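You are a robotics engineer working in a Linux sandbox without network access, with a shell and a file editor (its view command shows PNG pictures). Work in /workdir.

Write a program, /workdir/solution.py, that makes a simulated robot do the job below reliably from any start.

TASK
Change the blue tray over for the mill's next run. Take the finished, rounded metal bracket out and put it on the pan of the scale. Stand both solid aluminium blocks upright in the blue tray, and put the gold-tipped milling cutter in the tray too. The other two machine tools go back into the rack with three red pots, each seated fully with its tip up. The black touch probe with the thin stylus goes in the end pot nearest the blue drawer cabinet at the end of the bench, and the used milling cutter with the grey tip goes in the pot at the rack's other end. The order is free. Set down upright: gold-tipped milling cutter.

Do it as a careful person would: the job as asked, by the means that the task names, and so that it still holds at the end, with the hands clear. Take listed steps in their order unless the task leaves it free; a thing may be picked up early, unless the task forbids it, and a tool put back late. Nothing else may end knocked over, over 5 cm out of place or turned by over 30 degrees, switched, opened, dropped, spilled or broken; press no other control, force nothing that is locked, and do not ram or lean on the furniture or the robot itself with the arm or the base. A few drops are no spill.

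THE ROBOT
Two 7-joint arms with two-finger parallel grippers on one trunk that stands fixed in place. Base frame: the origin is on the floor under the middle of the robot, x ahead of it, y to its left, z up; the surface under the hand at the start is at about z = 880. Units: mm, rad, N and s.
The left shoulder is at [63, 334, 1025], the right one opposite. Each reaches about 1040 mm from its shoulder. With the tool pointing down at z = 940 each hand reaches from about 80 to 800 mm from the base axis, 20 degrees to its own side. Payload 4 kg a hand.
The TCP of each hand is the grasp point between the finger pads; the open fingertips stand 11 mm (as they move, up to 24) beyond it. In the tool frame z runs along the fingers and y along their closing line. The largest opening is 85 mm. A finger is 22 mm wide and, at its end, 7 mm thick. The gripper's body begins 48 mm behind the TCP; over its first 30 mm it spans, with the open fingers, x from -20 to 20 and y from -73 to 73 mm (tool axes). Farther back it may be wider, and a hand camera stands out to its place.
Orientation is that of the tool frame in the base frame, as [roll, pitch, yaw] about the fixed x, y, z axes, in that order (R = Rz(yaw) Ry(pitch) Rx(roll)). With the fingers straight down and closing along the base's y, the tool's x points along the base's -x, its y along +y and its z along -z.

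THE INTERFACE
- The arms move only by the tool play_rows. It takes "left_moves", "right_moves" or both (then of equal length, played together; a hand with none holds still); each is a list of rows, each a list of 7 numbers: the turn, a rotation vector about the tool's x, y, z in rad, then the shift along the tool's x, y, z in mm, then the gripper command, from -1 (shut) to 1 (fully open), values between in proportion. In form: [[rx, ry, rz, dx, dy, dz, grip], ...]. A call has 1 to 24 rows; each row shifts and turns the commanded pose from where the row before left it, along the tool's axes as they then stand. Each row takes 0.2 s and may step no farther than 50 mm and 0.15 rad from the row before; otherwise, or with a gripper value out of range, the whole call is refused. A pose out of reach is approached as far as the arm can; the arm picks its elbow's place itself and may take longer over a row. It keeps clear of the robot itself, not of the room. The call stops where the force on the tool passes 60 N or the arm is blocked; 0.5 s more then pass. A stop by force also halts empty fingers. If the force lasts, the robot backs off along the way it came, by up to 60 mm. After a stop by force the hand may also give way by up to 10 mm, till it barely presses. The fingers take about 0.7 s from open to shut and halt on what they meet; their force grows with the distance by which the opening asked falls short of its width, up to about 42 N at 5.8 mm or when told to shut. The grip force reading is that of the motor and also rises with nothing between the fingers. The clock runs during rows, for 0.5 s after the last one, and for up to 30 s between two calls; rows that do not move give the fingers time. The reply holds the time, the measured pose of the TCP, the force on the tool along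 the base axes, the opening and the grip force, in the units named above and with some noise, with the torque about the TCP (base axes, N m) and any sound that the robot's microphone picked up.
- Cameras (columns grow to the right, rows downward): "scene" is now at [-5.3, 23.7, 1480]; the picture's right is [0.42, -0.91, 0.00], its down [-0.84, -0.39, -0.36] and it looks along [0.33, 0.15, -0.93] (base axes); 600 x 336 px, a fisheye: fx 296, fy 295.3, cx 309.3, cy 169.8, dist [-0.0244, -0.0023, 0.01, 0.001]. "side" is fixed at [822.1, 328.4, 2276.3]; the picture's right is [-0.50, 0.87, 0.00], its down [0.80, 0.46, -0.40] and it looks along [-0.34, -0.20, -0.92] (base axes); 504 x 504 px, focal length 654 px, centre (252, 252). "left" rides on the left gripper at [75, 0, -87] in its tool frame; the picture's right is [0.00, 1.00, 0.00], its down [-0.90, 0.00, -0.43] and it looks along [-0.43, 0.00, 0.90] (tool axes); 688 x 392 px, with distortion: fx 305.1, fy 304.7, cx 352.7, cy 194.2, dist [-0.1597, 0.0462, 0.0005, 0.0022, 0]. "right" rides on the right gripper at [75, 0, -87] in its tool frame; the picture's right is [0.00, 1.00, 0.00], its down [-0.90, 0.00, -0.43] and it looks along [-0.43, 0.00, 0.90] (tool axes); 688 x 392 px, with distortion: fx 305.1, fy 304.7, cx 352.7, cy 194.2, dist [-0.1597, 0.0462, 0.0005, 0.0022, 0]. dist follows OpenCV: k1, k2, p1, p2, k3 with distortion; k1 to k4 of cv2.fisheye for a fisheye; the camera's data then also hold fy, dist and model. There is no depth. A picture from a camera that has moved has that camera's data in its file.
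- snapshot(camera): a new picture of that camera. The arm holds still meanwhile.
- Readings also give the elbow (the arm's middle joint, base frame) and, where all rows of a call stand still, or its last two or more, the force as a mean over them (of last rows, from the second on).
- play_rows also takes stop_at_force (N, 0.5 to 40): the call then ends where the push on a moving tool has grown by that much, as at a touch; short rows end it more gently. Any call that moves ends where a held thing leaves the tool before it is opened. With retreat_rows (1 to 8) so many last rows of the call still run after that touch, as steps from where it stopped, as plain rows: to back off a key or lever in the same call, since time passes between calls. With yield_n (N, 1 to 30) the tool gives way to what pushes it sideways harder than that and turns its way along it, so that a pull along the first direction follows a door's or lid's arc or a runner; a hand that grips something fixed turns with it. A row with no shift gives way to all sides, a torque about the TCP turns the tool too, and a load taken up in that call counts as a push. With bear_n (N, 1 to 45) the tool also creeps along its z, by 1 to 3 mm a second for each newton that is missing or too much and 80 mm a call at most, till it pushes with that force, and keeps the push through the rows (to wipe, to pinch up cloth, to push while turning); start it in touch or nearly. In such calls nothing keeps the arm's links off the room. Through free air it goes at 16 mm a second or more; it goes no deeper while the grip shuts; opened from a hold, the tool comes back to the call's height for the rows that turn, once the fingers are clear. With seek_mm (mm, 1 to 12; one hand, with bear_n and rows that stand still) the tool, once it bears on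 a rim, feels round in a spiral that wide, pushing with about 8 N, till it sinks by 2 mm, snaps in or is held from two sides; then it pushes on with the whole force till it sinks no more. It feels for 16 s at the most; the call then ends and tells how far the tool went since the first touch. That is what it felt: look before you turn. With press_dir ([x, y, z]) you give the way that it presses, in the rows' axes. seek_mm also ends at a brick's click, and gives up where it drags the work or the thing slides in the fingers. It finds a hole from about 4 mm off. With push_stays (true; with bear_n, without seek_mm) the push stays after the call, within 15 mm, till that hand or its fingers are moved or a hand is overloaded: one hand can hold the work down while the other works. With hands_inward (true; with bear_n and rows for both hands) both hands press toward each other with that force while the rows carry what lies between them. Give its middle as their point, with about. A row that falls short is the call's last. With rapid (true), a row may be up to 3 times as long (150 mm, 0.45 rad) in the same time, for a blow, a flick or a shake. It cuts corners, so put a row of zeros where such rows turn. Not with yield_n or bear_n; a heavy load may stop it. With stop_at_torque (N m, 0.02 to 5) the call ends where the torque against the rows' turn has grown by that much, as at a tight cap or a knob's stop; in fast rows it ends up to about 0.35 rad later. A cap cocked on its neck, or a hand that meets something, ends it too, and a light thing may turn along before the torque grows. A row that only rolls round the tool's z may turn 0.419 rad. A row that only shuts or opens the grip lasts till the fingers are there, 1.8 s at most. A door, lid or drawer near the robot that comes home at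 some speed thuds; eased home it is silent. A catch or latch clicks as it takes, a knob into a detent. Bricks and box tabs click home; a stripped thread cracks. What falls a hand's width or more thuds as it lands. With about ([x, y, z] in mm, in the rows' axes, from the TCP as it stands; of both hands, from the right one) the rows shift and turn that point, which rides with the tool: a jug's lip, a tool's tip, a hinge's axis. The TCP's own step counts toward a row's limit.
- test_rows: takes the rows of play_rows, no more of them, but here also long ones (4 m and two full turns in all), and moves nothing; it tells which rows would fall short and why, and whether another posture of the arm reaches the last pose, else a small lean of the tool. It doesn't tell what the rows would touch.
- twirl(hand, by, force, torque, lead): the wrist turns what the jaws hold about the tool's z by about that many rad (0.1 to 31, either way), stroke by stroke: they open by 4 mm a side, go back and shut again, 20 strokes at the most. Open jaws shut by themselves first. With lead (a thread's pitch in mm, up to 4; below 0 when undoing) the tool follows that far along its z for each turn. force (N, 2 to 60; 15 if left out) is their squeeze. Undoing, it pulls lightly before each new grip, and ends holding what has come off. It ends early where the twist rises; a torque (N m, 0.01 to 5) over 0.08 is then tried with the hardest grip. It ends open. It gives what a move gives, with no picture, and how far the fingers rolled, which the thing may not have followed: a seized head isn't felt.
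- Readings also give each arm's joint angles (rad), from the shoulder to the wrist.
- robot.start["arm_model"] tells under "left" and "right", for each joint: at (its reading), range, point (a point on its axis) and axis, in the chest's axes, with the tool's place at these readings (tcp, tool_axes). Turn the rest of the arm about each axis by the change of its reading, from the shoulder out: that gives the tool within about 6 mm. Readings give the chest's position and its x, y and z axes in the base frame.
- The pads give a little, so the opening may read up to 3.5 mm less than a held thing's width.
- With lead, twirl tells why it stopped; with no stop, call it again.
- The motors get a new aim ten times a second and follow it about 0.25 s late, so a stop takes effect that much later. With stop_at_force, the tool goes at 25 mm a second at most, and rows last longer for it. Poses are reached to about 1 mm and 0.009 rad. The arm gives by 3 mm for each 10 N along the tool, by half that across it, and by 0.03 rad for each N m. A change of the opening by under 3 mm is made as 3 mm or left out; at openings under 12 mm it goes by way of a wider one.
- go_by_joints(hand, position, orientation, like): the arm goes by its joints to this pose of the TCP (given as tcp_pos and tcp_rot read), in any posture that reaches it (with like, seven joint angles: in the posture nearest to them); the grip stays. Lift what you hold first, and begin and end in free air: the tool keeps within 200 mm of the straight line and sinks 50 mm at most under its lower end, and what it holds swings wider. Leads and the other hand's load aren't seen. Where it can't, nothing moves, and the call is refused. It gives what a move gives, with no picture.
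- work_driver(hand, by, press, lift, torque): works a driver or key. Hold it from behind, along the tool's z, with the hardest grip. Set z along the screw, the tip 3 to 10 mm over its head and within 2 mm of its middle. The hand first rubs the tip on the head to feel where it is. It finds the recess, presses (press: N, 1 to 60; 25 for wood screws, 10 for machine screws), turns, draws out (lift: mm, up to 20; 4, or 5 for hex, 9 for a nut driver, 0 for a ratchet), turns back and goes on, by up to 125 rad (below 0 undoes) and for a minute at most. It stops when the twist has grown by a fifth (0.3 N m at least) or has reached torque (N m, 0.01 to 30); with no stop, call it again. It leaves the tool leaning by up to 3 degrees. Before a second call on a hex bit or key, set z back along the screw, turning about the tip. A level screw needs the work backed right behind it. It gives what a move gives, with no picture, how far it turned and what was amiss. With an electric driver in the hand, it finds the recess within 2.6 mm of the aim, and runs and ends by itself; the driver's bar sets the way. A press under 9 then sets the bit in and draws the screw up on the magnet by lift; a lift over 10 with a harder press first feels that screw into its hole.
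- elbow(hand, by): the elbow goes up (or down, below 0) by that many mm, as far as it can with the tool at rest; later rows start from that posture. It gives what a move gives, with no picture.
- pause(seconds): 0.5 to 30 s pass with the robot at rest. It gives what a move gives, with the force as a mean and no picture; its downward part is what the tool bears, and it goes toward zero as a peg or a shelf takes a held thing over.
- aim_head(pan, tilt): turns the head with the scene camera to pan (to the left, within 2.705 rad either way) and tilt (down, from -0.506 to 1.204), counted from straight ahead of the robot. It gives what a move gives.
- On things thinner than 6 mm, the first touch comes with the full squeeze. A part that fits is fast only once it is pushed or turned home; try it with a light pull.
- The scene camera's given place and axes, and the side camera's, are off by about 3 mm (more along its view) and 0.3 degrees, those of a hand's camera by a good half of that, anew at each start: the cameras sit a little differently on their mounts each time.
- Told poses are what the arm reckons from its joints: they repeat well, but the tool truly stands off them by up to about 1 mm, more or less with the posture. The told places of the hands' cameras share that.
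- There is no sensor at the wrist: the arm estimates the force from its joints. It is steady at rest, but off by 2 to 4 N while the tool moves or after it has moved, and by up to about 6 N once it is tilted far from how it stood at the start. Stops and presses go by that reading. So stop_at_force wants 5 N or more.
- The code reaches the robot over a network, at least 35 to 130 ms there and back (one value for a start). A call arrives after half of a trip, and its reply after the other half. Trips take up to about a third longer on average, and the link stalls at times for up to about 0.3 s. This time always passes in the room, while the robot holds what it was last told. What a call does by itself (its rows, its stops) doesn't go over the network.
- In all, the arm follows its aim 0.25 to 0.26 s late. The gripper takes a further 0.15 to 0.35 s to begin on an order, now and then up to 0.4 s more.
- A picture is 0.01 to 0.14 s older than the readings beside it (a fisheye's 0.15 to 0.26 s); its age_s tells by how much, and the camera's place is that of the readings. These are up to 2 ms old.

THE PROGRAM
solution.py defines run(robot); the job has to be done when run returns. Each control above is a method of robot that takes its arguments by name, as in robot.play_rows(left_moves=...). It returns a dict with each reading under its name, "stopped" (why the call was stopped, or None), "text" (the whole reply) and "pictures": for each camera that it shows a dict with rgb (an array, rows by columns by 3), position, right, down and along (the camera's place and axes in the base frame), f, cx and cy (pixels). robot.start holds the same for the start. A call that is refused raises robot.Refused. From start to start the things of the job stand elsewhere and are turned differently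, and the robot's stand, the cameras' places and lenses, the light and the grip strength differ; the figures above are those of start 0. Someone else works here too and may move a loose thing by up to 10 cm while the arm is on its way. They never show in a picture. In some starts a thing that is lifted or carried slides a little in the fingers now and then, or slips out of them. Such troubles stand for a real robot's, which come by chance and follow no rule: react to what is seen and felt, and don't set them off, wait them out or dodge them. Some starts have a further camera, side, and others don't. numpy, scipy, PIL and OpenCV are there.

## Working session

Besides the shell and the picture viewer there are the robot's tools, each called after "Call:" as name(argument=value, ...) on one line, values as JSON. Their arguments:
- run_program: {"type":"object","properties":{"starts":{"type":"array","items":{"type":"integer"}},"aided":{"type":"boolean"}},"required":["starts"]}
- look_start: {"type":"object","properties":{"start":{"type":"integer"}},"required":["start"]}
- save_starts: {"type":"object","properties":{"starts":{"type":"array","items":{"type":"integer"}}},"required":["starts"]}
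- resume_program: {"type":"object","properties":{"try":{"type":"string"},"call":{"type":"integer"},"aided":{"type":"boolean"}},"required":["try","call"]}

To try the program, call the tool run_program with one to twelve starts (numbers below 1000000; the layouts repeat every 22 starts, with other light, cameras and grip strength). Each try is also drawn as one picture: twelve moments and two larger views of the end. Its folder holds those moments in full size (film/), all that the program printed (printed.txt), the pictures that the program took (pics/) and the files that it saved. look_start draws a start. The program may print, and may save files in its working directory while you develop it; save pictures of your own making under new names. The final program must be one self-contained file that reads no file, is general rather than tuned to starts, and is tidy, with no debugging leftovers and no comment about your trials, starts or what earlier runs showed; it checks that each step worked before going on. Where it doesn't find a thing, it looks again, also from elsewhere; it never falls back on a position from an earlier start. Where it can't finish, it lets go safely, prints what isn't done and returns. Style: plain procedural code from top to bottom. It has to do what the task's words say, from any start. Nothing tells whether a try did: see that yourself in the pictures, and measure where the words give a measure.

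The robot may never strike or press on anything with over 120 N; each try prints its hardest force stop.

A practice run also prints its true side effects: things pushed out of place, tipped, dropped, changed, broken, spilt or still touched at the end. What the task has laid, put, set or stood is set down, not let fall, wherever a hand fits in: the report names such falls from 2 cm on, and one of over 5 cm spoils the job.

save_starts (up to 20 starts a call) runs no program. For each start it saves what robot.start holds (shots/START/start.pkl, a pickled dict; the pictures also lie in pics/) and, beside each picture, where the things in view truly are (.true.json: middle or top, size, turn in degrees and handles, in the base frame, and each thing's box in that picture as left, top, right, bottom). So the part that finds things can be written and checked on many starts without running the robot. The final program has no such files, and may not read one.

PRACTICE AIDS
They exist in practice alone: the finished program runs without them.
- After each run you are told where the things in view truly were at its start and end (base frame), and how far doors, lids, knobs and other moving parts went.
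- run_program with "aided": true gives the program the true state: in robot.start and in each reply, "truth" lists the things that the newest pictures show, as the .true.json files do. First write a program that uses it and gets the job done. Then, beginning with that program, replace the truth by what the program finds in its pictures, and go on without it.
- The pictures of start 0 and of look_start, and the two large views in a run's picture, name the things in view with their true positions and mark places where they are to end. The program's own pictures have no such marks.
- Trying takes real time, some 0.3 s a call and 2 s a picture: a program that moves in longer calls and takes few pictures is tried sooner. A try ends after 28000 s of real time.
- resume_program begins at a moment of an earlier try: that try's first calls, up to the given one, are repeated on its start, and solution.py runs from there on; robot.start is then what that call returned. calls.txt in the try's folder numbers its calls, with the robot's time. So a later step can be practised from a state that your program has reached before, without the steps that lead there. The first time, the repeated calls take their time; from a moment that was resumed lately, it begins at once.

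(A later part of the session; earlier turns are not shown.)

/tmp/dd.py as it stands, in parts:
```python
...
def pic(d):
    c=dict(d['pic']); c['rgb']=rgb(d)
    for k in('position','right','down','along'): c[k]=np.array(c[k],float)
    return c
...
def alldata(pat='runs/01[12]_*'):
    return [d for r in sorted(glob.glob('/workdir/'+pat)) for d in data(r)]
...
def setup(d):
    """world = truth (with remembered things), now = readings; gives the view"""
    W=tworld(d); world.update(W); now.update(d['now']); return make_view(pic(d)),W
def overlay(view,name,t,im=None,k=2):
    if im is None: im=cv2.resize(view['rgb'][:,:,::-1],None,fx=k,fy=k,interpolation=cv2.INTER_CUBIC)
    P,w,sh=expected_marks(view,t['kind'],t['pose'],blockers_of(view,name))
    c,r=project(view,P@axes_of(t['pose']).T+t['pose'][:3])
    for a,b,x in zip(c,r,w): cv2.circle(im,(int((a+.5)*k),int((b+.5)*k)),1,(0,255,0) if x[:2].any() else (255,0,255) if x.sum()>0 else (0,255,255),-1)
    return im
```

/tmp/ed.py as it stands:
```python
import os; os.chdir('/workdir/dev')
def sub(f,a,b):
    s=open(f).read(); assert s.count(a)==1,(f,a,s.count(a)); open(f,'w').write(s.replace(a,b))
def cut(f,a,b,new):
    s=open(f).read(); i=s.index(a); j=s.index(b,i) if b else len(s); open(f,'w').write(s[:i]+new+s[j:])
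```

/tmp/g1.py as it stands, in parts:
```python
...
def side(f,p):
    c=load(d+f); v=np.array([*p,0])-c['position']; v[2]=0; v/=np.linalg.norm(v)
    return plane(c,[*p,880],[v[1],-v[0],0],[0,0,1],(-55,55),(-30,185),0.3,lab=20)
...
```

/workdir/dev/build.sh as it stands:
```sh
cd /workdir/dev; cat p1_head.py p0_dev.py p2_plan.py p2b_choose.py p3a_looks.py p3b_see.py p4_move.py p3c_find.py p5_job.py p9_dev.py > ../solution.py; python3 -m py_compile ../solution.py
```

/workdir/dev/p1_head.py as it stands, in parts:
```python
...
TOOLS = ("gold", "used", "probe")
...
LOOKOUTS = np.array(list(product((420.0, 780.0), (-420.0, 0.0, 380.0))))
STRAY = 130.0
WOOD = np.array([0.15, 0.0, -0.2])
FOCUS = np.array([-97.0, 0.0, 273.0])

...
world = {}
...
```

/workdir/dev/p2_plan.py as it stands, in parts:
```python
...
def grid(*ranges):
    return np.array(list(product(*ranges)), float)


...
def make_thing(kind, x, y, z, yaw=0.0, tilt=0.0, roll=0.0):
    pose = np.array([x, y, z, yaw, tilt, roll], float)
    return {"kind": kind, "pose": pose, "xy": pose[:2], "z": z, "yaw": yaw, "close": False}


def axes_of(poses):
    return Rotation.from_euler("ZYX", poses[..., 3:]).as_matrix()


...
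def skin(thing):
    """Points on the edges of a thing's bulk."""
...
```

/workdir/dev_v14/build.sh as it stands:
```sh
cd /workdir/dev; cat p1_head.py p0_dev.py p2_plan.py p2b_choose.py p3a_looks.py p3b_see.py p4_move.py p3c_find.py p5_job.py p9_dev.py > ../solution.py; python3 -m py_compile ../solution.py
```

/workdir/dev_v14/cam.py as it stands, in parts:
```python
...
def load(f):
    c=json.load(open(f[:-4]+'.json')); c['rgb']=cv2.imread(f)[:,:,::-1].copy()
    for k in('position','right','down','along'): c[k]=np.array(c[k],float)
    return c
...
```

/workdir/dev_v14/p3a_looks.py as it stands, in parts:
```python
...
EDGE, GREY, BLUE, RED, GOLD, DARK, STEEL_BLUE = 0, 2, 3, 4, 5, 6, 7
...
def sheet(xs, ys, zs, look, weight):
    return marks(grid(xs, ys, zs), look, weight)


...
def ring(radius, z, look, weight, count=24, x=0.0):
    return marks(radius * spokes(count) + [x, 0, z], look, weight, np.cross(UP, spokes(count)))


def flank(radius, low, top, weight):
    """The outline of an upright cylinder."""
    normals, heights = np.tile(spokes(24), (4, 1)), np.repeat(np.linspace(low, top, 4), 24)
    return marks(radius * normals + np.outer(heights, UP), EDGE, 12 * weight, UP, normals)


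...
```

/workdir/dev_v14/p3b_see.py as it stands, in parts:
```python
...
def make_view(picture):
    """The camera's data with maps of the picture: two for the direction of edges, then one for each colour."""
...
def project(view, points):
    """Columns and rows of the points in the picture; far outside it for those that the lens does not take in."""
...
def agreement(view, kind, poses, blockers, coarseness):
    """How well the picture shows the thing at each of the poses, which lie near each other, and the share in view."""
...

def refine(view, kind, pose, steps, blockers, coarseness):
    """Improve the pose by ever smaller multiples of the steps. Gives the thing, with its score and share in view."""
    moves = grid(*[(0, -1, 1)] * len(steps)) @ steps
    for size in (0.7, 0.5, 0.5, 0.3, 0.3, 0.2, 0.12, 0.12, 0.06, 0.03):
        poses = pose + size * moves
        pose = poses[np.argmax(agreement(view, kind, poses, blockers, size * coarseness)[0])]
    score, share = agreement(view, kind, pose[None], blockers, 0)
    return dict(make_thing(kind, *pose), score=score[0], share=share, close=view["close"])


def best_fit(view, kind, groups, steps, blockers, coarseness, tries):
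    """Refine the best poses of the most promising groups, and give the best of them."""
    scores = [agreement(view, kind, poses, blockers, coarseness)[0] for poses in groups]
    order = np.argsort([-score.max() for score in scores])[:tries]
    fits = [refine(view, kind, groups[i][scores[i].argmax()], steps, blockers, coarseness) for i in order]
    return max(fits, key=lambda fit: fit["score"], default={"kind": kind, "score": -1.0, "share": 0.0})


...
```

Call:
run_program(starts=[220,221,222,223,225,226,227,228], aided=true)

```text
start 220: the program ran to its end; ended at 255 s after 119 calls; force stops 0; side effects: new cutter tipped; new cutter was dropped, not set down; cutter was dropped, not set down; picture: runs/015_start220/film.png
truly, at the start (base frame, mm): milled bracket middle [470.0, -146.0, 932.0], turned 90.0 degrees; parts scale pan top [480.0, 384.0, 985.0], turned 90.0 degrees; aluminium block middle [304.0, 106.0, 930.0], turned 43.0 degrees; parts tray top [470.0, -146.0, 884.0], turned 92.0 degrees; aluminium block middle [503.0, 125.0, 930.0], turned 38.0 degrees; used milling cutter middle [656.0, -162.0, 951.0], turned -65.0 degrees; right tool rack pot top [240.0, -80.0, 892.0], turned 90.0 degrees; touch probe middle [625.0, 21.0, 958.0], turned -171.0 degrees; left tool rack pot top [240.0, -320.0, 892.0], turned 90.0 degrees; gold-tipped milling cutter middle [240.0, -200.0, 964.0], turned 90.0 degrees; parts scale middle [500.0, 384.0, 1090.0], turned 90.0 degrees; parts tray middle [470.0, -146.0, 910.0], turned 92.0 degrees; oil brush middle [280.0, -550.0, 979.0], turned 90.0 degrees
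truly, at the end (base frame, mm): milled bracket middle [471.0, -146.0, 932.0], turned 91.0 degrees; parts scale pan top [480.0, 384.0, 985.0], turned 90.0 degrees; aluminium block middle [304.0, 106.0, 930.0], turned 43.0 degrees; parts tray top [472.0, -146.0, 884.0], turned 95.0 degrees; aluminium block middle [503.0, 125.0, 930.0], turned 38.0 degrees; used milling cutter middle [619.0, -30.0, 905.0], turned 28.0 degrees; right tool rack pot top [240.0, -80.0, 892.0], turned 90.0 degrees; touch probe middle [870.0, 249.0, 906.0], turned -179.0 degrees; left tool rack pot top [240.0, -320.0, 892.0], turned 90.0 degrees; gold-tipped milling cutter middle [324.0, -300.0, 906.0], turned -155.0 degrees; oil brush middle [280.0, -550.0, 979.0], turned 90.0 degrees; brush pot middle [280.0, -550.0, 935.0], turned 90.0 degrees; measuring jug middle [300.0, -750.0, 952.0], turned 110.0 degrees; lid middle [310.0, -960.0, 1063.0], turned 90.0 degrees
truly, parts that move: height gauge slider slides from 0 (shut) to 160 (open) mm: 2.3 at the start, 2.3 to 2.3 on the way, 2.3 at the end; parts scale tare button slides from 0 (shut) to 2 (open) mm: -0 at the start, -0 to -0 on the way, -0 at the end
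30    !! closer look tray
103    !! dropped used [ 653.7  -163.45 1007.  ] None
119    !! true used [619.0, -30.0, 905.0] 105 29.0 [846.0, 965.0]
165    !! dropped probe [ 596.03   -2.21 1054.  ] None
181    !! true probe [870.0, 249.0, 906.0] 103 -179.0 [851.0, 960.0]
226    !! dropped gold [ 254.96 -196.55 1022.  ] None
242    !! true gold [324.0, -300.0, 906.0] 106 -155.0 [844.0, 967.0]
sim 255 s, real 329 s, 19 pictures

start 221: the program ran to its end; ended at 273 s after 123 calls; force stops 0; side effects: new cutter tipped; new cutter was dropped, not set down; probe was dropped, not set down; picture: runs/015_start221/film.png
truly, at the start (base frame, mm): milled bracket middle [470.0, -83.0, 932.0], turned 90.0 degrees; parts scale pan top [480.0, 447.0, 985.0], turned 90.0 degrees; aluminium block middle [214.0, 128.0, 930.0], turned -85.0 degrees; parts tray top [470.0, -83.0, 884.0], turned 92.0 degrees; aluminium block middle [456.0, 148.0, 930.0], turned 0.0 degrees; used milling cutter middle [704.0, -9.0, 951.0], turned 100.0 degrees; right tool rack pot top [240.0, -30.0, 892.0], turned 90.0 degrees; touch probe middle [634.0, 192.0, 958.0], turned 151.0 degrees; left tool rack pot top [240.0, -270.0, 892.0], turned 90.0 degrees; gold-tipped milling cutter middle [240.0, -150.0, 964.0], turned 90.0 degrees; parts tray middle [470.0, -83.0, 910.0], turned 92.0 degrees; parts scale middle [500.0, 447.0, 1090.0], turned 90.0 degrees; oil brush middle [280.0, -500.0, 979.0], turned 90.0 degrees
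truly, at the end (base frame, mm): milled bracket middle [487.0, -85.0, 932.0], turned 91.0 degrees; parts scale pan top [480.0, 447.0, 985.0], turned 90.0 degrees; aluminium block middle [214.0, 128.0, 930.0], turned -85.0 degrees; aluminium block middle [456.0, 148.0, 930.0], turned 0.0 degrees; used milling cutter middle [522.0, 44.0, 943.0], turned 104.0 degrees; right tool rack pot top [240.0, -30.0, 892.0], turned 90.0 degrees; touch probe middle [389.0, 5.0, 947.0], turned 40.0 degrees; left tool rack pot top [240.0, -270.0, 892.0], turned 90.0 degrees; gold-tipped milling cutter middle [439.0, -56.0, 937.0], turned 49.0 degrees; oil brush middle [280.0, -500.0, 979.0], turned 90.0 degrees; measuring jug middle [300.0, -700.0, 952.0], turned 110.0 degrees; brush pot middle [280.0, -500.0, 935.0], turned 90.0 degrees; lid middle [310.0, -910.0, 1063.0], turned 90.0 degrees
truly, parts that move: height gauge slider slides from 0 (shut) to 160 (open) mm: 2.3 at the start, 2.3 to 2.3 on the way, 2.3 at the end; parts scale tare button slides from 0 (shut) to 2 (open) mm: -0 at the start, -0 to -0 on the way, -0 at the end
30    !! closer look tray
107    !! dropped used [536.88 -16.02 972.  ] None
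123    !! true used [530.0, 44.0, 947.0] 47 111.0 [870.0, 1024.0]
170    !! dropped probe [ 489.2    24.22 1054.  ] None
186    !! true probe [391.0, 5.0, 948.0] 52 39.0 [866.0, 1030.0]
237    !! dropped gold [ 371.89 -106.52 1022.  ] None
254    !! true gold [439.0, -56.0, 937.0] 60 49.0 [865.0, 1008.0]
sim 273 s, real 354 s, 19 pictures

start 222: the program ran to its end; ended at 250 s after 118 calls; force stops 0; side effects: new cutter tipped; new cutter was dropped, not set down; picture: runs/015_start222/film.png
truly, at the start (base frame, mm): milled bracket middle [570.0, -148.0, 932.0], turned 90.0 degrees; parts scale pan top [580.0, 382.0, 985.0], turned 90.0 degrees; aluminium block middle [418.0, 55.0, 930.0], turned 3.0 degrees; parts tray top [570.0, -148.0, 884.0], turned 92.0 degrees; aluminium block middle [563.0, 125.0, 930.0], turned 64.0 degrees; used milling cutter middle [745.0, -133.0, 951.0], turned 123.0 degrees; right tool rack pot top [340.0, -80.0, 892.0], turned 90.0 degrees; touch probe middle [703.0, 94.0, 958.0], turned -50.0 degrees; left tool rack pot top [340.0, -320.0, 892.0], turned 90.0 degrees; gold-tipped milling cutter middle [340.0, -200.0, 964.0], turned 90.0 degrees; parts scale middle [600.0, 382.0, 1090.0], turned 90.0 degrees; parts tray middle [570.0, -148.0, 910.0], turned 92.0 degrees; oil brush middle [380.0, -550.0, 979.0], turned 90.0 degrees
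truly, at the end (base frame, mm): milled bracket middle [573.0, -148.0, 932.0], turned 89.0 degrees; parts scale pan top [580.0, 382.0, 985.0], turned 90.0 degrees; aluminium block middle [418.0, 55.0, 930.0], turned 3.0 degrees; parts tray top [569.0, -148.0, 884.0], turned 92.0 degrees; aluminium block middle [563.0, 125.0, 930.0], turned 64.0 degrees; used milling cutter middle [804.0, -207.0, 906.0], turned 7.0 degrees; right tool rack pot top [340.0, -80.0, 892.0], turned 90.0 degrees; touch probe middle [512.0, -121.0, 962.0], turned -51.0 degrees; left tool rack pot top [340.0, -320.0, 892.0], turned 90.0 degrees; gold-tipped milling cutter middle [429.0, -303.0, 906.0], turned -138.0 degrees; oil brush middle [380.0, -550.0, 979.0], turned 90.0 degrees; brush pot middle [380.0, -550.0, 935.0], turned 90.0 degrees; measuring jug middle [400.0, -750.0, 952.0], turned 110.0 degrees
truly, parts that move: height gauge slider slides from 0 (shut) to 160 (open) mm: 2.3 at the start, 2.3 to 2.3 on the way, 2.3 at the end; parts scale tare button slides from 0 (shut) to 2 (open) mm: -0 at the start, -0 to -0 on the way, -0 at the end
28    !! closer look tray
101    !! dropped used [ 757.73 -134.79  988.  ] None
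118    !! true used [804.0, -207.0, 906.0] 106 7.0 [849.0, 963.0]
162    !! dropped probe [547.56 -81.74 988.  ] None
178    !! true probe [512.0, -121.0, 962.0] 0 -51.0 [884.0, 1040.0]
222    !! dropped gold [ 375.01 -193.17 1068.  ] None
238    !! true gold [429.0, -303.0, 906.0] 106 -138.0 [845.0, 967.0]
sim 250 s, real 325 s, 19 pictures

start 223: the program ran to its end; ended at 280 s after 124 calls; force stops 0; side effects: new cutter tipped; new cutter was dropped, not set down; picture: runs/015_start223/film.png
truly, at the start (base frame, mm): milled bracket middle [470.0, 2.0, 932.0], turned 90.0 degrees; parts scale pan top [480.0, 532.0, 985.0], turned 90.0 degrees; aluminium block middle [289.0, 268.0, 930.0], turned -32.0 degrees; parts tray top [470.0, 2.0, 884.0], turned 92.0 degrees; aluminium block middle [446.0, 236.0, 930.0], turned 94.0 degrees; used milling cutter middle [694.0, 55.0, 951.0], turned -5.0 degrees; right tool rack pot top [240.0, 20.0, 892.0], turned 90.0 degrees; touch probe middle [550.0, 254.0, 958.0], turned -143.0 degrees; left tool rack pot top [240.0, -220.0, 892.0], turned 90.0 degrees; gold-tipped milling cutter middle [240.0, -100.0, 964.0], turned 90.0 degrees; parts tray middle [470.0, 2.0, 910.0], turned 92.0 degrees; parts scale middle [500.0, 532.0, 1090.0], turned 90.0 degrees; oil brush middle [280.0, -450.0, 979.0], turned 90.0 degrees
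truly, at the end (base frame, mm): milled bracket middle [461.0, 2.0, 932.0], turned 96.0 degrees; parts scale pan top [480.0, 532.0, 985.0], turned 90.0 degrees; aluminium block middle [289.0, 268.0, 930.0], turned -32.0 degrees; aluminium block middle [446.0, 236.0, 930.0], turned 94.0 degrees; used milling cutter middle [527.0, 43.0, 955.0], turned -4.0 degrees; right tool rack pot top [240.0, 20.0, 892.0], turned 90.0 degrees; touch probe middle [332.0, -65.0, 906.0], turned 123.0 degrees; left tool rack pot top [240.0, -220.0, 892.0], turned 90.0 degrees; gold-tipped milling cutter middle [381.0, -316.0, 906.0], turned 121.0 degrees; measuring jug middle [300.0, -650.0, 952.0], turned 110.0 degrees; oil brush middle [280.0, -450.0, 979.0], turned 90.0 degrees; lid middle [310.0, -860.0, 1063.0], turned 90.0 degrees; brush pot middle [280.0, -450.0, 935.0], turned 90.0 degrees; coolant concentrate bottle middle [310.0, -860.0, 974.0], turned 90.0 degrees
truly, parts that move: height gauge slider slides from 0 (shut) to 160 (open) mm: 2.3 at the start, 2.3 to 2.3 on the way, 2.3 at the end; parts scale tare button slides from 0 (shut) to 2 (open) mm: -0 at the start, -0 to -0 on the way, -0 at the end
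30    !! closer look tray
113    !! dropped used [541.8   43.27 988.  ] None
130    !! true used [526.0, 42.0, 955.0] 0 -5.0 [884.0, 1026.0]
184    !! dropped probe [ 285.46 -158.89 1020.  ] None
200    !! true probe [345.0, -75.0, 912.0] 90 -2.0 [878.0, 945.0]
249    !! dropped gold [ 233.24 -102.65 1068.  ] None
268    !! true gold [381.0, -316.0, 906.0] 106 121.0 [844.0, 968.0]
sim 280 s, real 358 s, 19 pictures

start 225: the program ran to its end; ended at 269 s after 119 calls; force stops 0; side effects: new cutter tipped; new cutter was dropped, not set down; probe was dropped, not set down; picture: runs/015_start225/film.png
truly, at the start (base frame, mm): milled bracket middle [572.0, -100.0, 932.0], turned 90.0 degrees; parts scale pan top [582.0, 430.0, 985.0], turned 90.0 degrees; aluminium block middle [239.0, 239.0, 930.0], turned 119.0 degrees; parts tray top [572.0, -100.0, 884.0], turned 92.0 degrees; aluminium block middle [372.0, 53.0, 930.0], turned -76.0 degrees; used milling cutter middle [737.0, 4.0, 951.0], turned -99.0 degrees; right tool rack pot top [240.0, 20.0, 892.0], turned 90.0 degrees; touch probe middle [637.0, 146.0, 958.0], turned -170.0 degrees; left tool rack pot top [240.0, -220.0, 892.0], turned 90.0 degrees; gold-tipped milling cutter middle [240.0, -100.0, 964.0], turned 90.0 degrees; oil brush middle [280.0, -450.0, 979.0], turned 90.0 degrees; brush pot middle [280.0, -450.0, 935.0], turned 90.0 degrees; oil dish middle [450.0, -430.0, 898.0], turned 90.0 degrees; measuring jug middle [300.0, -650.0, 952.0], turned 110.0 degrees; parts tray middle [572.0, -100.0, 910.0], turned 92.0 degrees; parts scale middle [602.0, 430.0, 1090.0], turned 90.0 degrees
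truly, at the end (base frame, mm): milled bracket middle [582.0, -97.0, 932.0], turned 87.0 degrees; parts scale pan top [582.0, 430.0, 985.0], turned 90.0 degrees; aluminium block middle [239.0, 239.0, 930.0], turned 119.0 degrees; parts tray top [565.0, -87.0, 884.0], turned 90.0 degrees; aluminium block middle [374.0, 54.0, 930.0], turned -74.0 degrees; used milling cutter middle [284.0, -46.0, 914.0], turned 68.0 degrees; right tool rack pot top [240.0, 20.0, 892.0], turned 90.0 degrees; touch probe middle [774.0, 187.0, 906.0], turned 31.0 degrees; left tool rack pot top [240.0, -220.0, 892.0], turned 90.0 degrees; gold-tipped milling cutter middle [499.0, -11.0, 909.0], turned 1.0 degrees; measuring jug middle [300.0, -650.0, 952.0], turned 110.0 degrees; oil brush middle [280.0, -450.0, 979.0], turned 90.0 degrees; lid middle [310.0, -860.0, 1063.0], turned 90.0 degrees; brush pot middle [280.0, -450.0, 935.0], turned 90.0 degrees; coolant concentrate bottle middle [310.0, -860.0, 974.0], turned 90.0 degrees
truly, parts that move: parts scale tare button slides from 0 (shut) to 2 (open) mm: -0 at the start, -0 to -0 on the way, -0 at the end
28    !! closer look tray
104    !! dropped used [ 376.64   18.84 1012.  ] None
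122    !! true used [284.0, -46.0, 914.0] 86 68.0 [874.0, 954.0]
170    !! dropped probe [ 653.32  157.79 1012.  ] None
186    !! true probe [774.0, 187.0, 906.0] 103 31.0 [857.0, 954.0]
236    !! dropped gold [ 465.99 -101.95 1054.  ] None
250    !! true gold [499.0, -11.0, 909.0] 105 1.0 [856.0, 963.0]
sim 269 s, real 349 s, 19 pictures

start 226: the program ran to its end; ended at 262 s after 117 calls; force stops 0; side effects: new cutter tipped; new cutter was dropped, not set down; picture: runs/015_start226/film.png
truly, at the start (base frame, mm): milled bracket middle [470.0, -113.0, 932.0], turned 90.0 degrees; parts scale pan top [480.0, 417.0, 985.0], turned 90.0 degrees; aluminium block middle [279.0, 76.0, 930.0], turned 90.0 degrees; parts tray top [470.0, -113.0, 884.0], turned 92.0 degrees; aluminium block middle [468.0, 117.0, 930.0], turned 0.0 degrees; used milling cutter middle [642.0, -17.0, 951.0], turned -171.0 degrees; right tool rack pot top [240.0, -80.0, 892.0], turned 90.0 degrees; touch probe middle [616.0, 122.0, 958.0], turned -11.0 degrees; left tool rack pot top [240.0, -320.0, 892.0], turned 90.0 degrees; gold-tipped milling cutter middle [240.0, -200.0, 964.0], turned 90.0 degrees; parts tray middle [470.0, -113.0, 910.0], turned 92.0 degrees; parts scale middle [500.0, 417.0, 1090.0], turned 90.0 degrees
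truly, at the end (base frame, mm): milled bracket middle [468.0, -112.0, 932.0], turned 90.0 degrees; parts scale pan top [480.0, 417.0, 985.0], turned 90.0 degrees; aluminium block middle [279.0, 76.0, 930.0], turned 90.0 degrees; parts tray top [470.0, -112.0, 884.0], turned 93.0 degrees; aluminium block middle [468.0, 117.0, 930.0], turned 0.0 degrees; used milling cutter middle [462.0, -6.0, 910.0], turned -62.0 degrees; right tool rack pot top [240.0, -80.0, 892.0], turned 90.0 degrees; touch probe middle [528.0, -223.0, 927.0], turned 52.0 degrees; left tool rack pot top [240.0, -320.0, 892.0], turned 90.0 degrees; gold-tipped milling cutter middle [284.0, -137.0, 914.0], turned 113.0 degrees; oil brush middle [280.0, -550.0, 979.0], turned 90.0 degrees; brush pot middle [280.0, -550.0, 935.0], turned 90.0 degrees; measuring jug middle [300.0, -750.0, 952.0], turned 110.0 degrees; lid middle [310.0, -960.0, 1063.0], turned 90.0 degrees
truly, parts that move: height gauge slider slides from 0 (shut) to 160 (open) mm: 2.3 at the start, 2.3 to 2.3 on the way, 2.3 at the end; parts scale tare button slides from 0 (shut) to 2 (open) mm: -0 at the start, -0 to -0 on the way, -0 at the end
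30    !! closer look tray
103    !! dropped used [583.55 -26.23 972.  ] None
119    !! true used [466.0, 11.0, 910.0] 106 -85.0 [848.0, 971.0]
169    !! dropped probe [ 508.9  -170.71 1007.  ] None
184    !! true probe [528.0, -223.0, 927.0] 73 52.0 [862.0, 992.0]
231    !! dropped gold [ 343.91 -160.6  1022.  ] None
246    !! true gold [284.0, -137.0, 914.0] 86 113.0 [866.0, 962.0]
sim 262 s, real 333 s, 19 pictures

start 227: the program ran to its end; ended at 271 s after 115 calls; force stops 0; side effects: none; picture: runs/015_start227/film.png
truly, at the start (base frame, mm): milled bracket middle [520.0, 26.0, 932.0], turned 90.0 degrees; parts scale pan top [530.0, 556.0, 985.0], turned 90.0 degrees; aluminium block middle [319.0, 251.0, 930.0], turned 136.0 degrees; parts tray top [520.0, 26.0, 884.0], turned 92.0 degrees; aluminium block middle [503.0, 271.0, 930.0], turned -97.0 degrees; used milling cutter middle [740.0, 33.0, 951.0], turned 71.0 degrees; right tool rack pot top [290.0, 70.0, 892.0], turned 90.0 degrees; touch probe middle [608.0, 324.0, 958.0], turned 89.0 degrees; left tool rack pot top [290.0, -170.0, 892.0], turned 90.0 degrees; gold-tipped milling cutter middle [290.0, -50.0, 964.0], turned 90.0 degrees; parts tray middle [520.0, 26.0, 910.0], turned 92.0 degrees; parts scale middle [550.0, 556.0, 1090.0], turned 90.0 degrees; oil brush middle [330.0, -400.0, 979.0], turned 90.0 degrees; oil dish middle [500.0, -380.0, 898.0], turned 90.0 degrees; brush pot middle [330.0, -400.0, 935.0], turned 90.0 degrees
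truly, at the end (base frame, mm): milled bracket middle [520.0, 26.0, 932.0], turned 90.0 degrees; parts scale pan top [530.0, 556.0, 985.0], turned 90.0 degrees; aluminium block middle [319.0, 251.0, 930.0], turned 136.0 degrees; parts tray top [520.0, 26.0, 884.0], turned 92.0 degrees; aluminium block middle [502.0, 271.0, 930.0], turned -97.0 degrees; used milling cutter middle [735.0, 31.0, 951.0], turned 62.0 degrees; right tool rack pot top [290.0, 70.0, 892.0], turned 90.0 degrees; touch probe middle [730.0, 267.0, 906.0], turned 101.0 degrees; left tool rack pot top [290.0, -170.0, 892.0], turned 90.0 degrees; gold-tipped milling cutter middle [288.0, -69.0, 975.0], turned 94.0 degrees; lid middle [360.0, -810.0, 1063.0], turned 90.0 degrees; measuring jug middle [350.0, -600.0, 952.0], turned 110.0 degrees; oil brush middle [330.0, -400.0, 979.0], turned 90.0 degrees; brush pot middle [330.0, -400.0, 935.0], turned 90.0 degrees; coolant concentrate bottle middle [360.0, -810.0, 974.0], turned 90.0 degrees
truly, parts that move: height gauge slider slides from 0 (shut) to 160 (open) mm: 2.3 at the start, 2.3 to 2.3 on the way, 2.3 at the end
29    !! closer look tray
110    !! dropped used [ 775.99   28.54 1007.  ] None
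124    !! true used [735.0, 31.0, 951.0] 0 62.0 [880.0, 1022.0]
171    !! dropped probe [ 581.03  280.99 1020.  ] None
185    !! true probe [730.0, 267.0, 906.0] 103 101.0 [848.0, 963.0]
235    !! dropped gold [ 275.    -56.42 1022.  ] None
253    !! true gold [288.0, -69.0, 975.0] 20 94.0 [895.0, 1054.0]
sim 271 s, real 347 s, 19 pictures

start 228: the program ran to its end; ended at 258 s after 109 calls; force stops 0; side effects: new cutter was dropped, not set down; picture: runs/015_start228/film.png
truly, at the start (base frame, mm): milled bracket middle [470.0, -141.0, 932.0], turned 90.0 degrees; parts scale pan top [480.0, 389.0, 985.0], turned 90.0 degrees; aluminium block middle [245.0, 97.0, 930.0], turned -131.0 degrees; parts tray top [470.0, -141.0, 884.0], turned 92.0 degrees; aluminium block middle [365.0, 145.0, 930.0], turned 90.0 degrees; used milling cutter middle [718.0, -130.0, 951.0], turned -179.0 degrees; right tool rack pot top [240.0, -80.0, 892.0], turned 90.0 degrees; touch probe middle [534.0, 86.0, 958.0], turned 178.0 degrees; left tool rack pot top [240.0, -320.0, 892.0], turned 90.0 degrees; gold-tipped milling cutter middle [240.0, -200.0, 964.0], turned 90.0 degrees; parts tray middle [470.0, -141.0, 910.0], turned 92.0 degrees; oil brush middle [280.0, -550.0, 979.0], turned 90.0 degrees; oil dish middle [450.0, -530.0, 898.0], turned 90.0 degrees; brush pot middle [280.0, -550.0, 935.0], turned 90.0 degrees; parts scale middle [500.0, 389.0, 1090.0], turned 90.0 degrees
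truly, at the end (base frame, mm): milled bracket middle [473.0, -141.0, 932.0], turned 91.0 degrees; parts scale pan top [480.0, 389.0, 985.0], turned 90.0 degrees; aluminium block middle [245.0, 97.0, 930.0], turned -131.0 degrees; parts tray top [475.0, -141.0, 884.0], turned 93.0 degrees; aluminium block middle [365.0, 145.0, 930.0], turned 90.0 degrees; used milling cutter middle [287.0, -159.0, 914.0], turned -111.0 degrees; right tool rack pot top [240.0, -80.0, 892.0], turned 90.0 degrees; touch probe middle [349.0, -236.0, 958.0], turned 115.0 degrees; left tool rack pot top [240.0, -320.0, 892.0], turned 90.0 degrees; gold-tipped milling cutter middle [260.0, -175.0, 974.0], turned 2.0 degrees; oil brush middle [280.0, -550.0, 979.0], turned 90.0 degrees; brush pot middle [280.0, -550.0, 935.0], turned 90.0 degrees; measuring jug middle [300.0, -750.0, 952.0], turned 110.0 degrees; lid middle [310.0, -960.0, 1063.0], turned 90.0 degrees
truly, parts that move: height gauge slider slides from 0 (shut) to 160 (open) mm: 2.3 at the start, 2.3 to 2.3 on the way, 2.3 at the end; parts scale tare button slides from 0 (shut) to 2 (open) mm: -0 at the start, -0 to -0 on the way, -0 at the end
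26    !! closer look tray
103    !! dropped used [395.38 -95.59 988.  ] None
121    !! true used [285.0, -158.0, 914.0] 86 -103.0 [868.0, 960.0]
167    !! dropped probe [ 369.91 -142.34 1020.  ] None
183    !! true probe [349.0, -236.0, 958.0] 0 115.0 [880.0, 1036.0]
225    !! dropped gold [ 267.34 -191.29 1054.  ] None
243    !! true gold [260.0, -175.0, 974.0] 34 2.0 [891.0, 1058.0]
sim 258 s, real 328 s, 19 pictures
```

```bash
cd /workdir/dev; sh build.sh; cd /tmp; cat > /tmp/f1.py <<'E'
import sys; sys.path.insert(0,'/tmp')
from dd import *
TN={'used':'used','probe':'touch','gold':'gold'}
def fallen(pat='runs/015_*'):
    for d in alldata(pat):
        if not d['tag'].startswith('run '): continue
        n=d['tag'][4:]
        t=[t for t in d['truth'] if t['name'].startswith(TN[n])]
        if t and t[0].get('tilt',0)>10: yield d,n,t[0]
if __name__=='__main__':
    ims={}
    for d,n,t in fallen():
        v=make_view(pic(d)); c,r=project(v,np.array(t['centre'])); k=1.6 if v['close'] else 3
        im=cv2.resize(v['rgb'][:,:,::-1],None,fx=k,fy=k,interpolation=cv2.INTER_CUBIC); c=int(c*k); r=int(r*k)
        im=cv2.copyMakeBorder(im,200,200,200,200,0)[r+100:r+300,c+100:c+300].copy()
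        cv2.putText(im,d['run'][9:]+' %s %d'%(n,t['tilt']),(3,14),0,.45,(0,255,255),1); ims.setdefault((d['run'],n),[]).append(im)
    ims=[im for v in ims.values() for im in (v+[v[0]*0])[:2]]
    while len(ims)%8: ims.append(ims[0]*0)
    cv2.imwrite('/tmp/v/a.png',np.vstack([np.hstack(ims[i:i+8]) for i in range(0,len(ims),8)]))
    print(t)
E
python3 /tmp/f1.py
```

```text
{'name': 'gold-tipped milling cutter', 'centre': [260.0, -175.0, 974.0], 'size': [63.0, 63.0, 142.0], 'yaw': 2.0, 'tilt': 34, 'foot_top_z': [891.0, 1058.0]}
```

View /tmp/v/a.png

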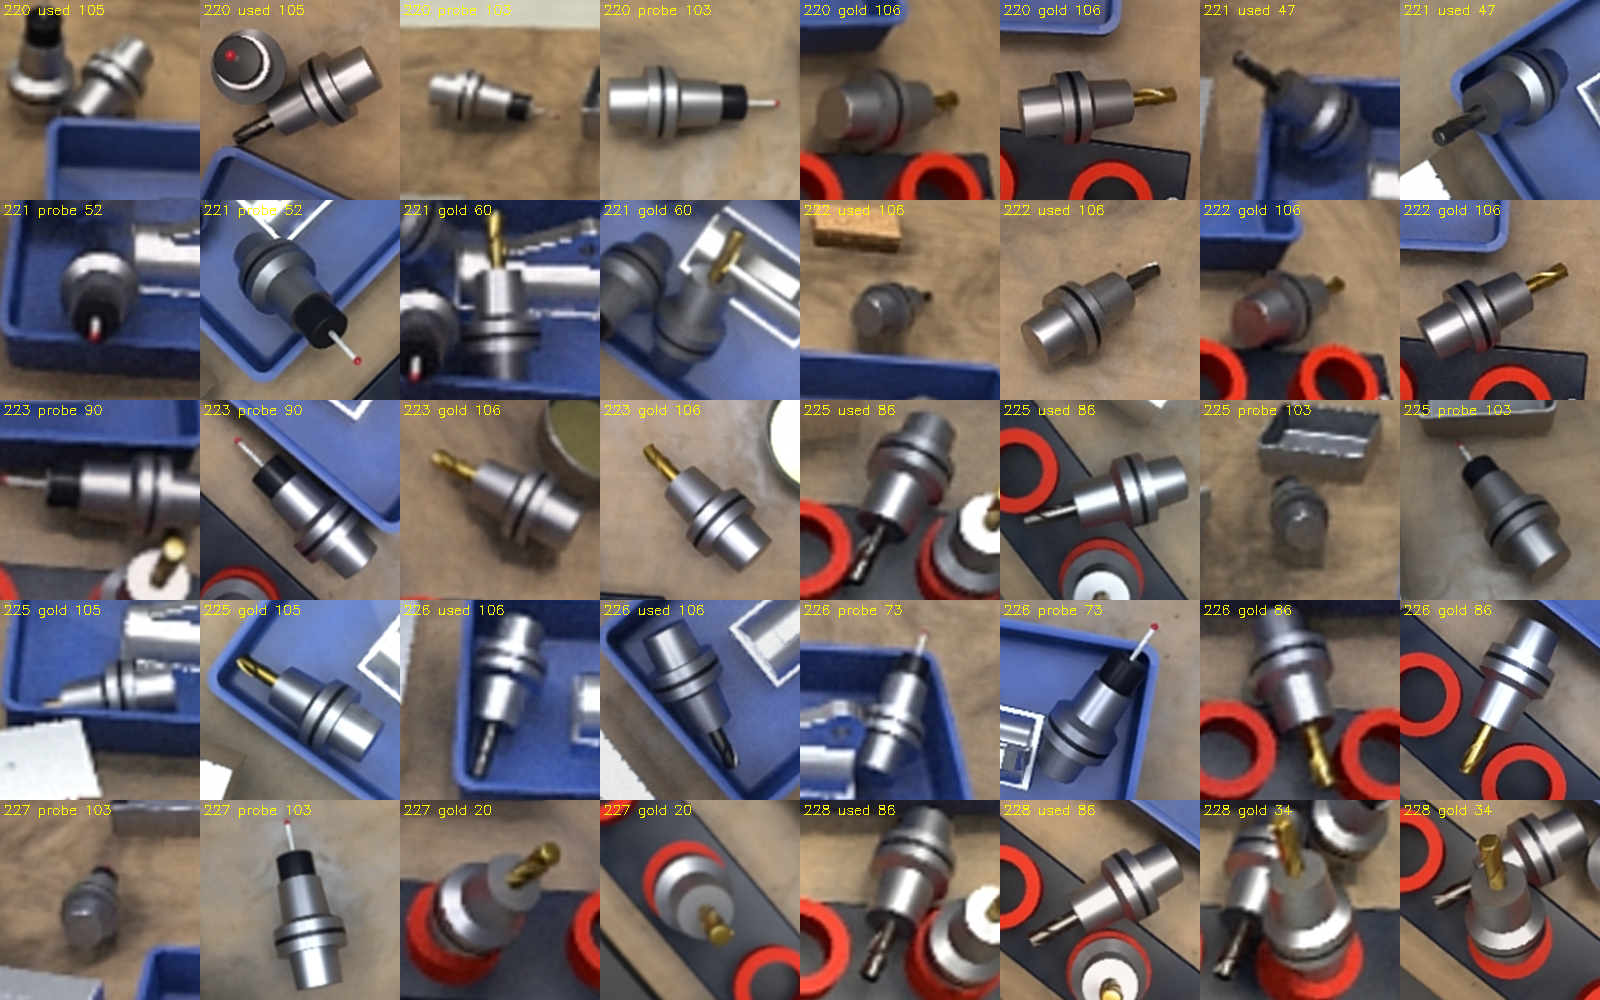

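```bash
cd /workdir/dev; python3 - <<'E'
exec(open('/tmp/ed.py').read())
open('p3a_looks.py','a').write('''
# A fallen tool is seen from its side.
HOLDER_SIDE = [ring(22.5, 0, EDGE, 1.5), flank(23, 4, 28, 1.5), ring(31.5, 32, EDGE, 1.2), flank(31.5, 34, 51, 1),
               ring(31, 40.5, EDGE, 1.2), ring(31, 46, EDGE, 1.2), ring(31, 43, DARK, 2), flank(21.5, 64, 92, 1.5),
               ring(20, 95, EDGE, 1.5), ring(23, 14, GREY, 1, 12), ring(21.5, 78, GREY, 1, 12)]
CUTTER_SIDE = HOLDER_SIDE + [flank(6.3, 101, 138, 1.3), ring(6, 142, EDGE, 0.3, 12)]
FALLEN_LOOKS = {kind: np.vstack(parts) for kind, parts in {
    "gold": CUTTER_SIDE + [sheet([0], [0], (106, 116, 126, 136), GOLD, 1)],
    "used": CUTTER_SIDE + [sheet([0], [0], (106, 116, 126, 136), GOLD, -0.5),
                           sheet([0], [0], (106, 116, 126, 136), DARK, 0.5)],
    "probe": HOLDER_SIDE + [flank(16, 99, 117, 1), ring(16, 120, EDGE, 0.8), ring(16, 108, DARK, 2, 12),
                            flank(1.8, 126, 148, 0.4)],
}.items()}
''')
cut('p3b_see.py','def refine','def best_fit','''def nudged(pose, moves):
    """The pose changed by each of the moves; they turn and tilt the thing about a point near its middle."""
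    poses = pose + moves
    poses[:, :3] += (axes_of(pose) - axes_of(poses)) @ [0, 0, PIVOT]
    return poses


def refine(view, kind, pose, steps, blockers, coarseness):
    """Improve the pose by ever smaller multiples of the steps. Gives the thing, with its score and share in view."""
    moves = grid(*[(0, -1, 1)] * len(steps)) @ steps
    for size in (0.7, 0.5, 0.5, 0.3, 0.3, 0.2, 0.12, 0.12, 0.06, 0.03):
        poses = nudged(pose, size * moves)
        pose = poses[np.argmax(agreement(view, kind, poses, blockers, size * coarseness)[0])]
    score, share = agreement(view, kind, pose[None], blockers, 0)
    return dict(make_thing(kind, *pose), score=score[0], share=share, close=view["close"])


''')
sub('p1_head.py','STRAY = 130.0\n','STRAY = 130.0\nPIVOT = 70.0\n')
E
cat > /tmp/f2.py <<'E'
import sys; sys.path.insert(0,'/tmp')
from f1 import *
def true_pose(d,n,t):
    view,W=setup(d); view=dict(view,looks=FALLEN_LOOKS); h=156 if n=='probe' else 142; tilt=np.radians(t['tilt'])
    bl=np.zeros((0,8)); P=np.array([np.r_[t['centre']-axes_of(np.array([0,0,0,y,tilt,0]))@[0,0,h/2],y,tilt,0] for y in np.arange(90)*np.pi/45])
    f=best_fit(view,n,P[:,None],np.diag([2,2,2,.05,.02,0])[[0,1,3]],bl,3,5)
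    return view,f
if __name__=='__main__':
    ims=[]; TP={}
    for d,n,t in fallen():
        if d['cam']=='scene': continue
        v,f=true_pose(d,n,t); world.clear(); TP[d['run'],n]=f['pose']
        print(d['run'][9:],n,t['tilt'],'%.2f'%f['score'],'low %.0f'%skin(f)[:,2].min(),end='; ')
        k=3; im=overlay(v,n,f,k=k); c,r=project(v,np.array(t['centre'])); c=int(c*k); r=int(r*k)
        ims.append(cv2.copyMakeBorder(im,200,200,200,200,0)[r+0:r+400,c+0:c+400].copy())
    pickle.dump(TP,open('/tmp/TP.pkl','wb'))
    ims=[ims[i] for i in (0,1,2,3,4,6,8,9,11,13,15,17)]
    cv2.imwrite('/tmp/v/a.png',np.vstack([np.hstack(ims[i:i+4]) for i in range(0,len(ims),4)]))
E
python3 /tmp/f2.py
```

```text
220 used 105 0.37 low 879; 220 probe 103 0.36 low 881; 220 gold 106 0.52 low 880; 221 used 47 0.35 low 882; 221 probe 52 0.37 low 882; 221 gold 60 0.24 low 882; 222 used 106 0.35 low 880; 222 gold 106 0.49 low 880; 223 probe 90 0.36 low 880; 223 gold 106 0.42 low 880; 225 used 86 0.37 low 880; 225 probe 103 0.49 low 881; 225 gold 105 0.30 low 883; 226 used 106 0.27 low 884; 226 probe 73 0.34 low 882; 226 gold 86 0.31 low 880; 227 probe 103 0.43 low 881; 227 gold 20 0.42 low 900; 228 used 86 0.28 low 880; 228 gold 34 0.32 low 902; 
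```

View /tmp/v/a.png

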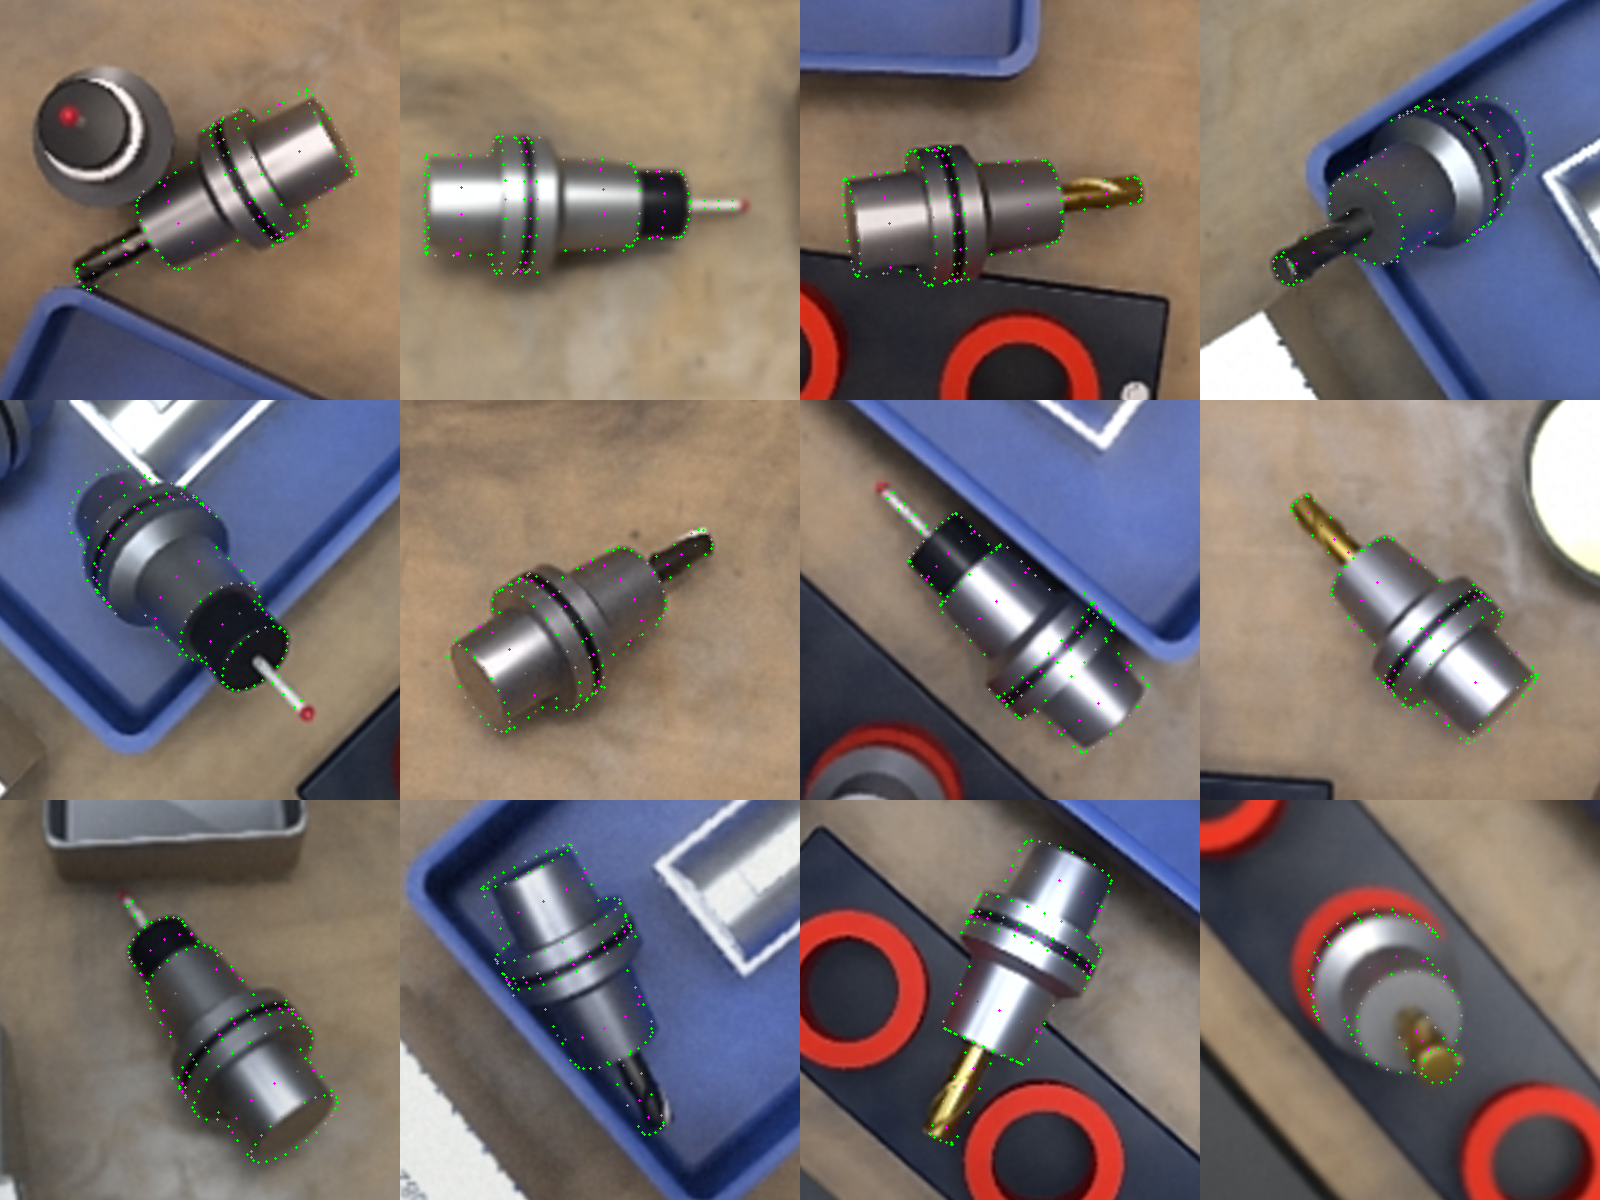

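```bash
cd /tmp; cat > /tmp/f3.py <<'E'
import sys; sys.path.insert(0,'/tmp')
from f1 import *
TP=pickle.load(open('/tmp/TP.pkl','rb')); V=[]
for d,n,t in fallen():
    if d['cam']!='scene' and t['tilt']>70: V.append((setup(d)[0],n,TP[d['run'],n]))
def sc(m,kinds=TOOLS):
    return np.mean([agreement(dict(v,looks={n:m}),n,p[None],np.zeros((0,8)),0)[0][0] for v,n,p in V if n in kinds])
for z in (4,14,26,36,50,66,76,90):
    rs=np.arange(-3,3.1,.5)+(23 if z<32 else 31.5 if z<55 else 22); s=[sc(flank(r,z-2,z+2,1)) for r in rs]; print('flank',z,rs[np.argmax(s)],'%.2f'%max(s))
for r,zs in ((22.5,range(-4,5)),(24.5,range(28,36)),(31.5,range(28,60)),(26,range(52,68)),(23,range(56,68)),(20,range(91,99))):
    print('ring',r,' '.join('%d:%.2f'%(z,sc(ring(r,z,EDGE,1))) for z in zs))
print(' '.join('%d:%.2f'%(z,sc(ring(31.5,z,DARK,1))) for z in range(30,56,2)))
print('grey',' '.join('%d:%.2f'%(z,sc(ring(23,z,GREY,1))) for z in (5,15,25,70,80,90)))
print('tip',[(r,round(sc(flank(r,102,136,1),('used','gold')),2)) for r in (5,5.5,6,6.5,7,7.5)])
E
python3 /tmp/f3.py
```

```text
flank 4 22.5 0.24
flank 14 22.5 0.37
flank 26 22.5 0.13
flank 36 31.5 0.41
flank 50 31.5 0.41
flank 66 21.5 0.55
flank 76 20.5 0.52
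flank 90 20.0 0.52
ring 22.5 -4:0.04 -3:0.04 -2:0.07 -1:0.13 0:0.21 1:0.15 2:0.03 3:-0.06 4:-0.12
ring 24.5 28:-0.06 29:0.01 30:-0.02 31:-0.04 32:-0.22 33:-1.00 34:-1.00 35:-1.00
ring 31.5 28:-0.07 29:-0.01 30:0.10 31:0.22 32:0.22 33:0.10 34:-0.02 35:-0.04 36:-0.02 37:0.02 38:0.07 39:0.18 40:0.35 41:0.40 42:0.25 43:0.15 44:0.32 45:0.46 46:0.36 47:0.17 48:0.05 49:0.00 50:-0.02 51:-0.01 52:0.05 53:0.17 54:0.30 55:0.31 56:0.17 57:0.04 58:-0.01 59:-0.04
ring 26 52:-1.00 53:-0.61 54:-0.03 55:0.19 56:0.25 57:0.17 58:0.11 59:0.07 60:0.04 61:-0.04 62:-0.09 63:-0.13 64:-0.17 65:-0.19 66:-0.20 67:-0.20
ring 23 56:0.03 57:0.21 58:0.16 59:0.12 60:0.09 61:0.02 62:-0.06 63:-0.11 64:-0.14 65:-0.17 66:-0.19 67:-0.20
ring 20 91:-0.04 92:0.01 93:0.09 94:0.19 95:0.31 96:0.29 97:0.15 98:-0.01
30:-0.64 32:-0.70 34:-0.68 36:-0.66 38:-0.60 40:-0.27 42:0.25 44:0.23 46:-0.28 48:-0.59 50:-0.65 52:-0.65 54:-0.63
grey 5:0.37 15:0.46 25:0.52 70:0.30 80:0.26 90:0.23
tip [(5, np.float64(-1.0)), (5.5, np.float64(-1.0)), (6, np.float64(-1.0)), (6.5, np.float32(0.32)), (7, np.float32(0.29)), (7.5, np.float32(0.25))]<string>:834: RuntimeWarning: invalid value encountered in scalar divide
```

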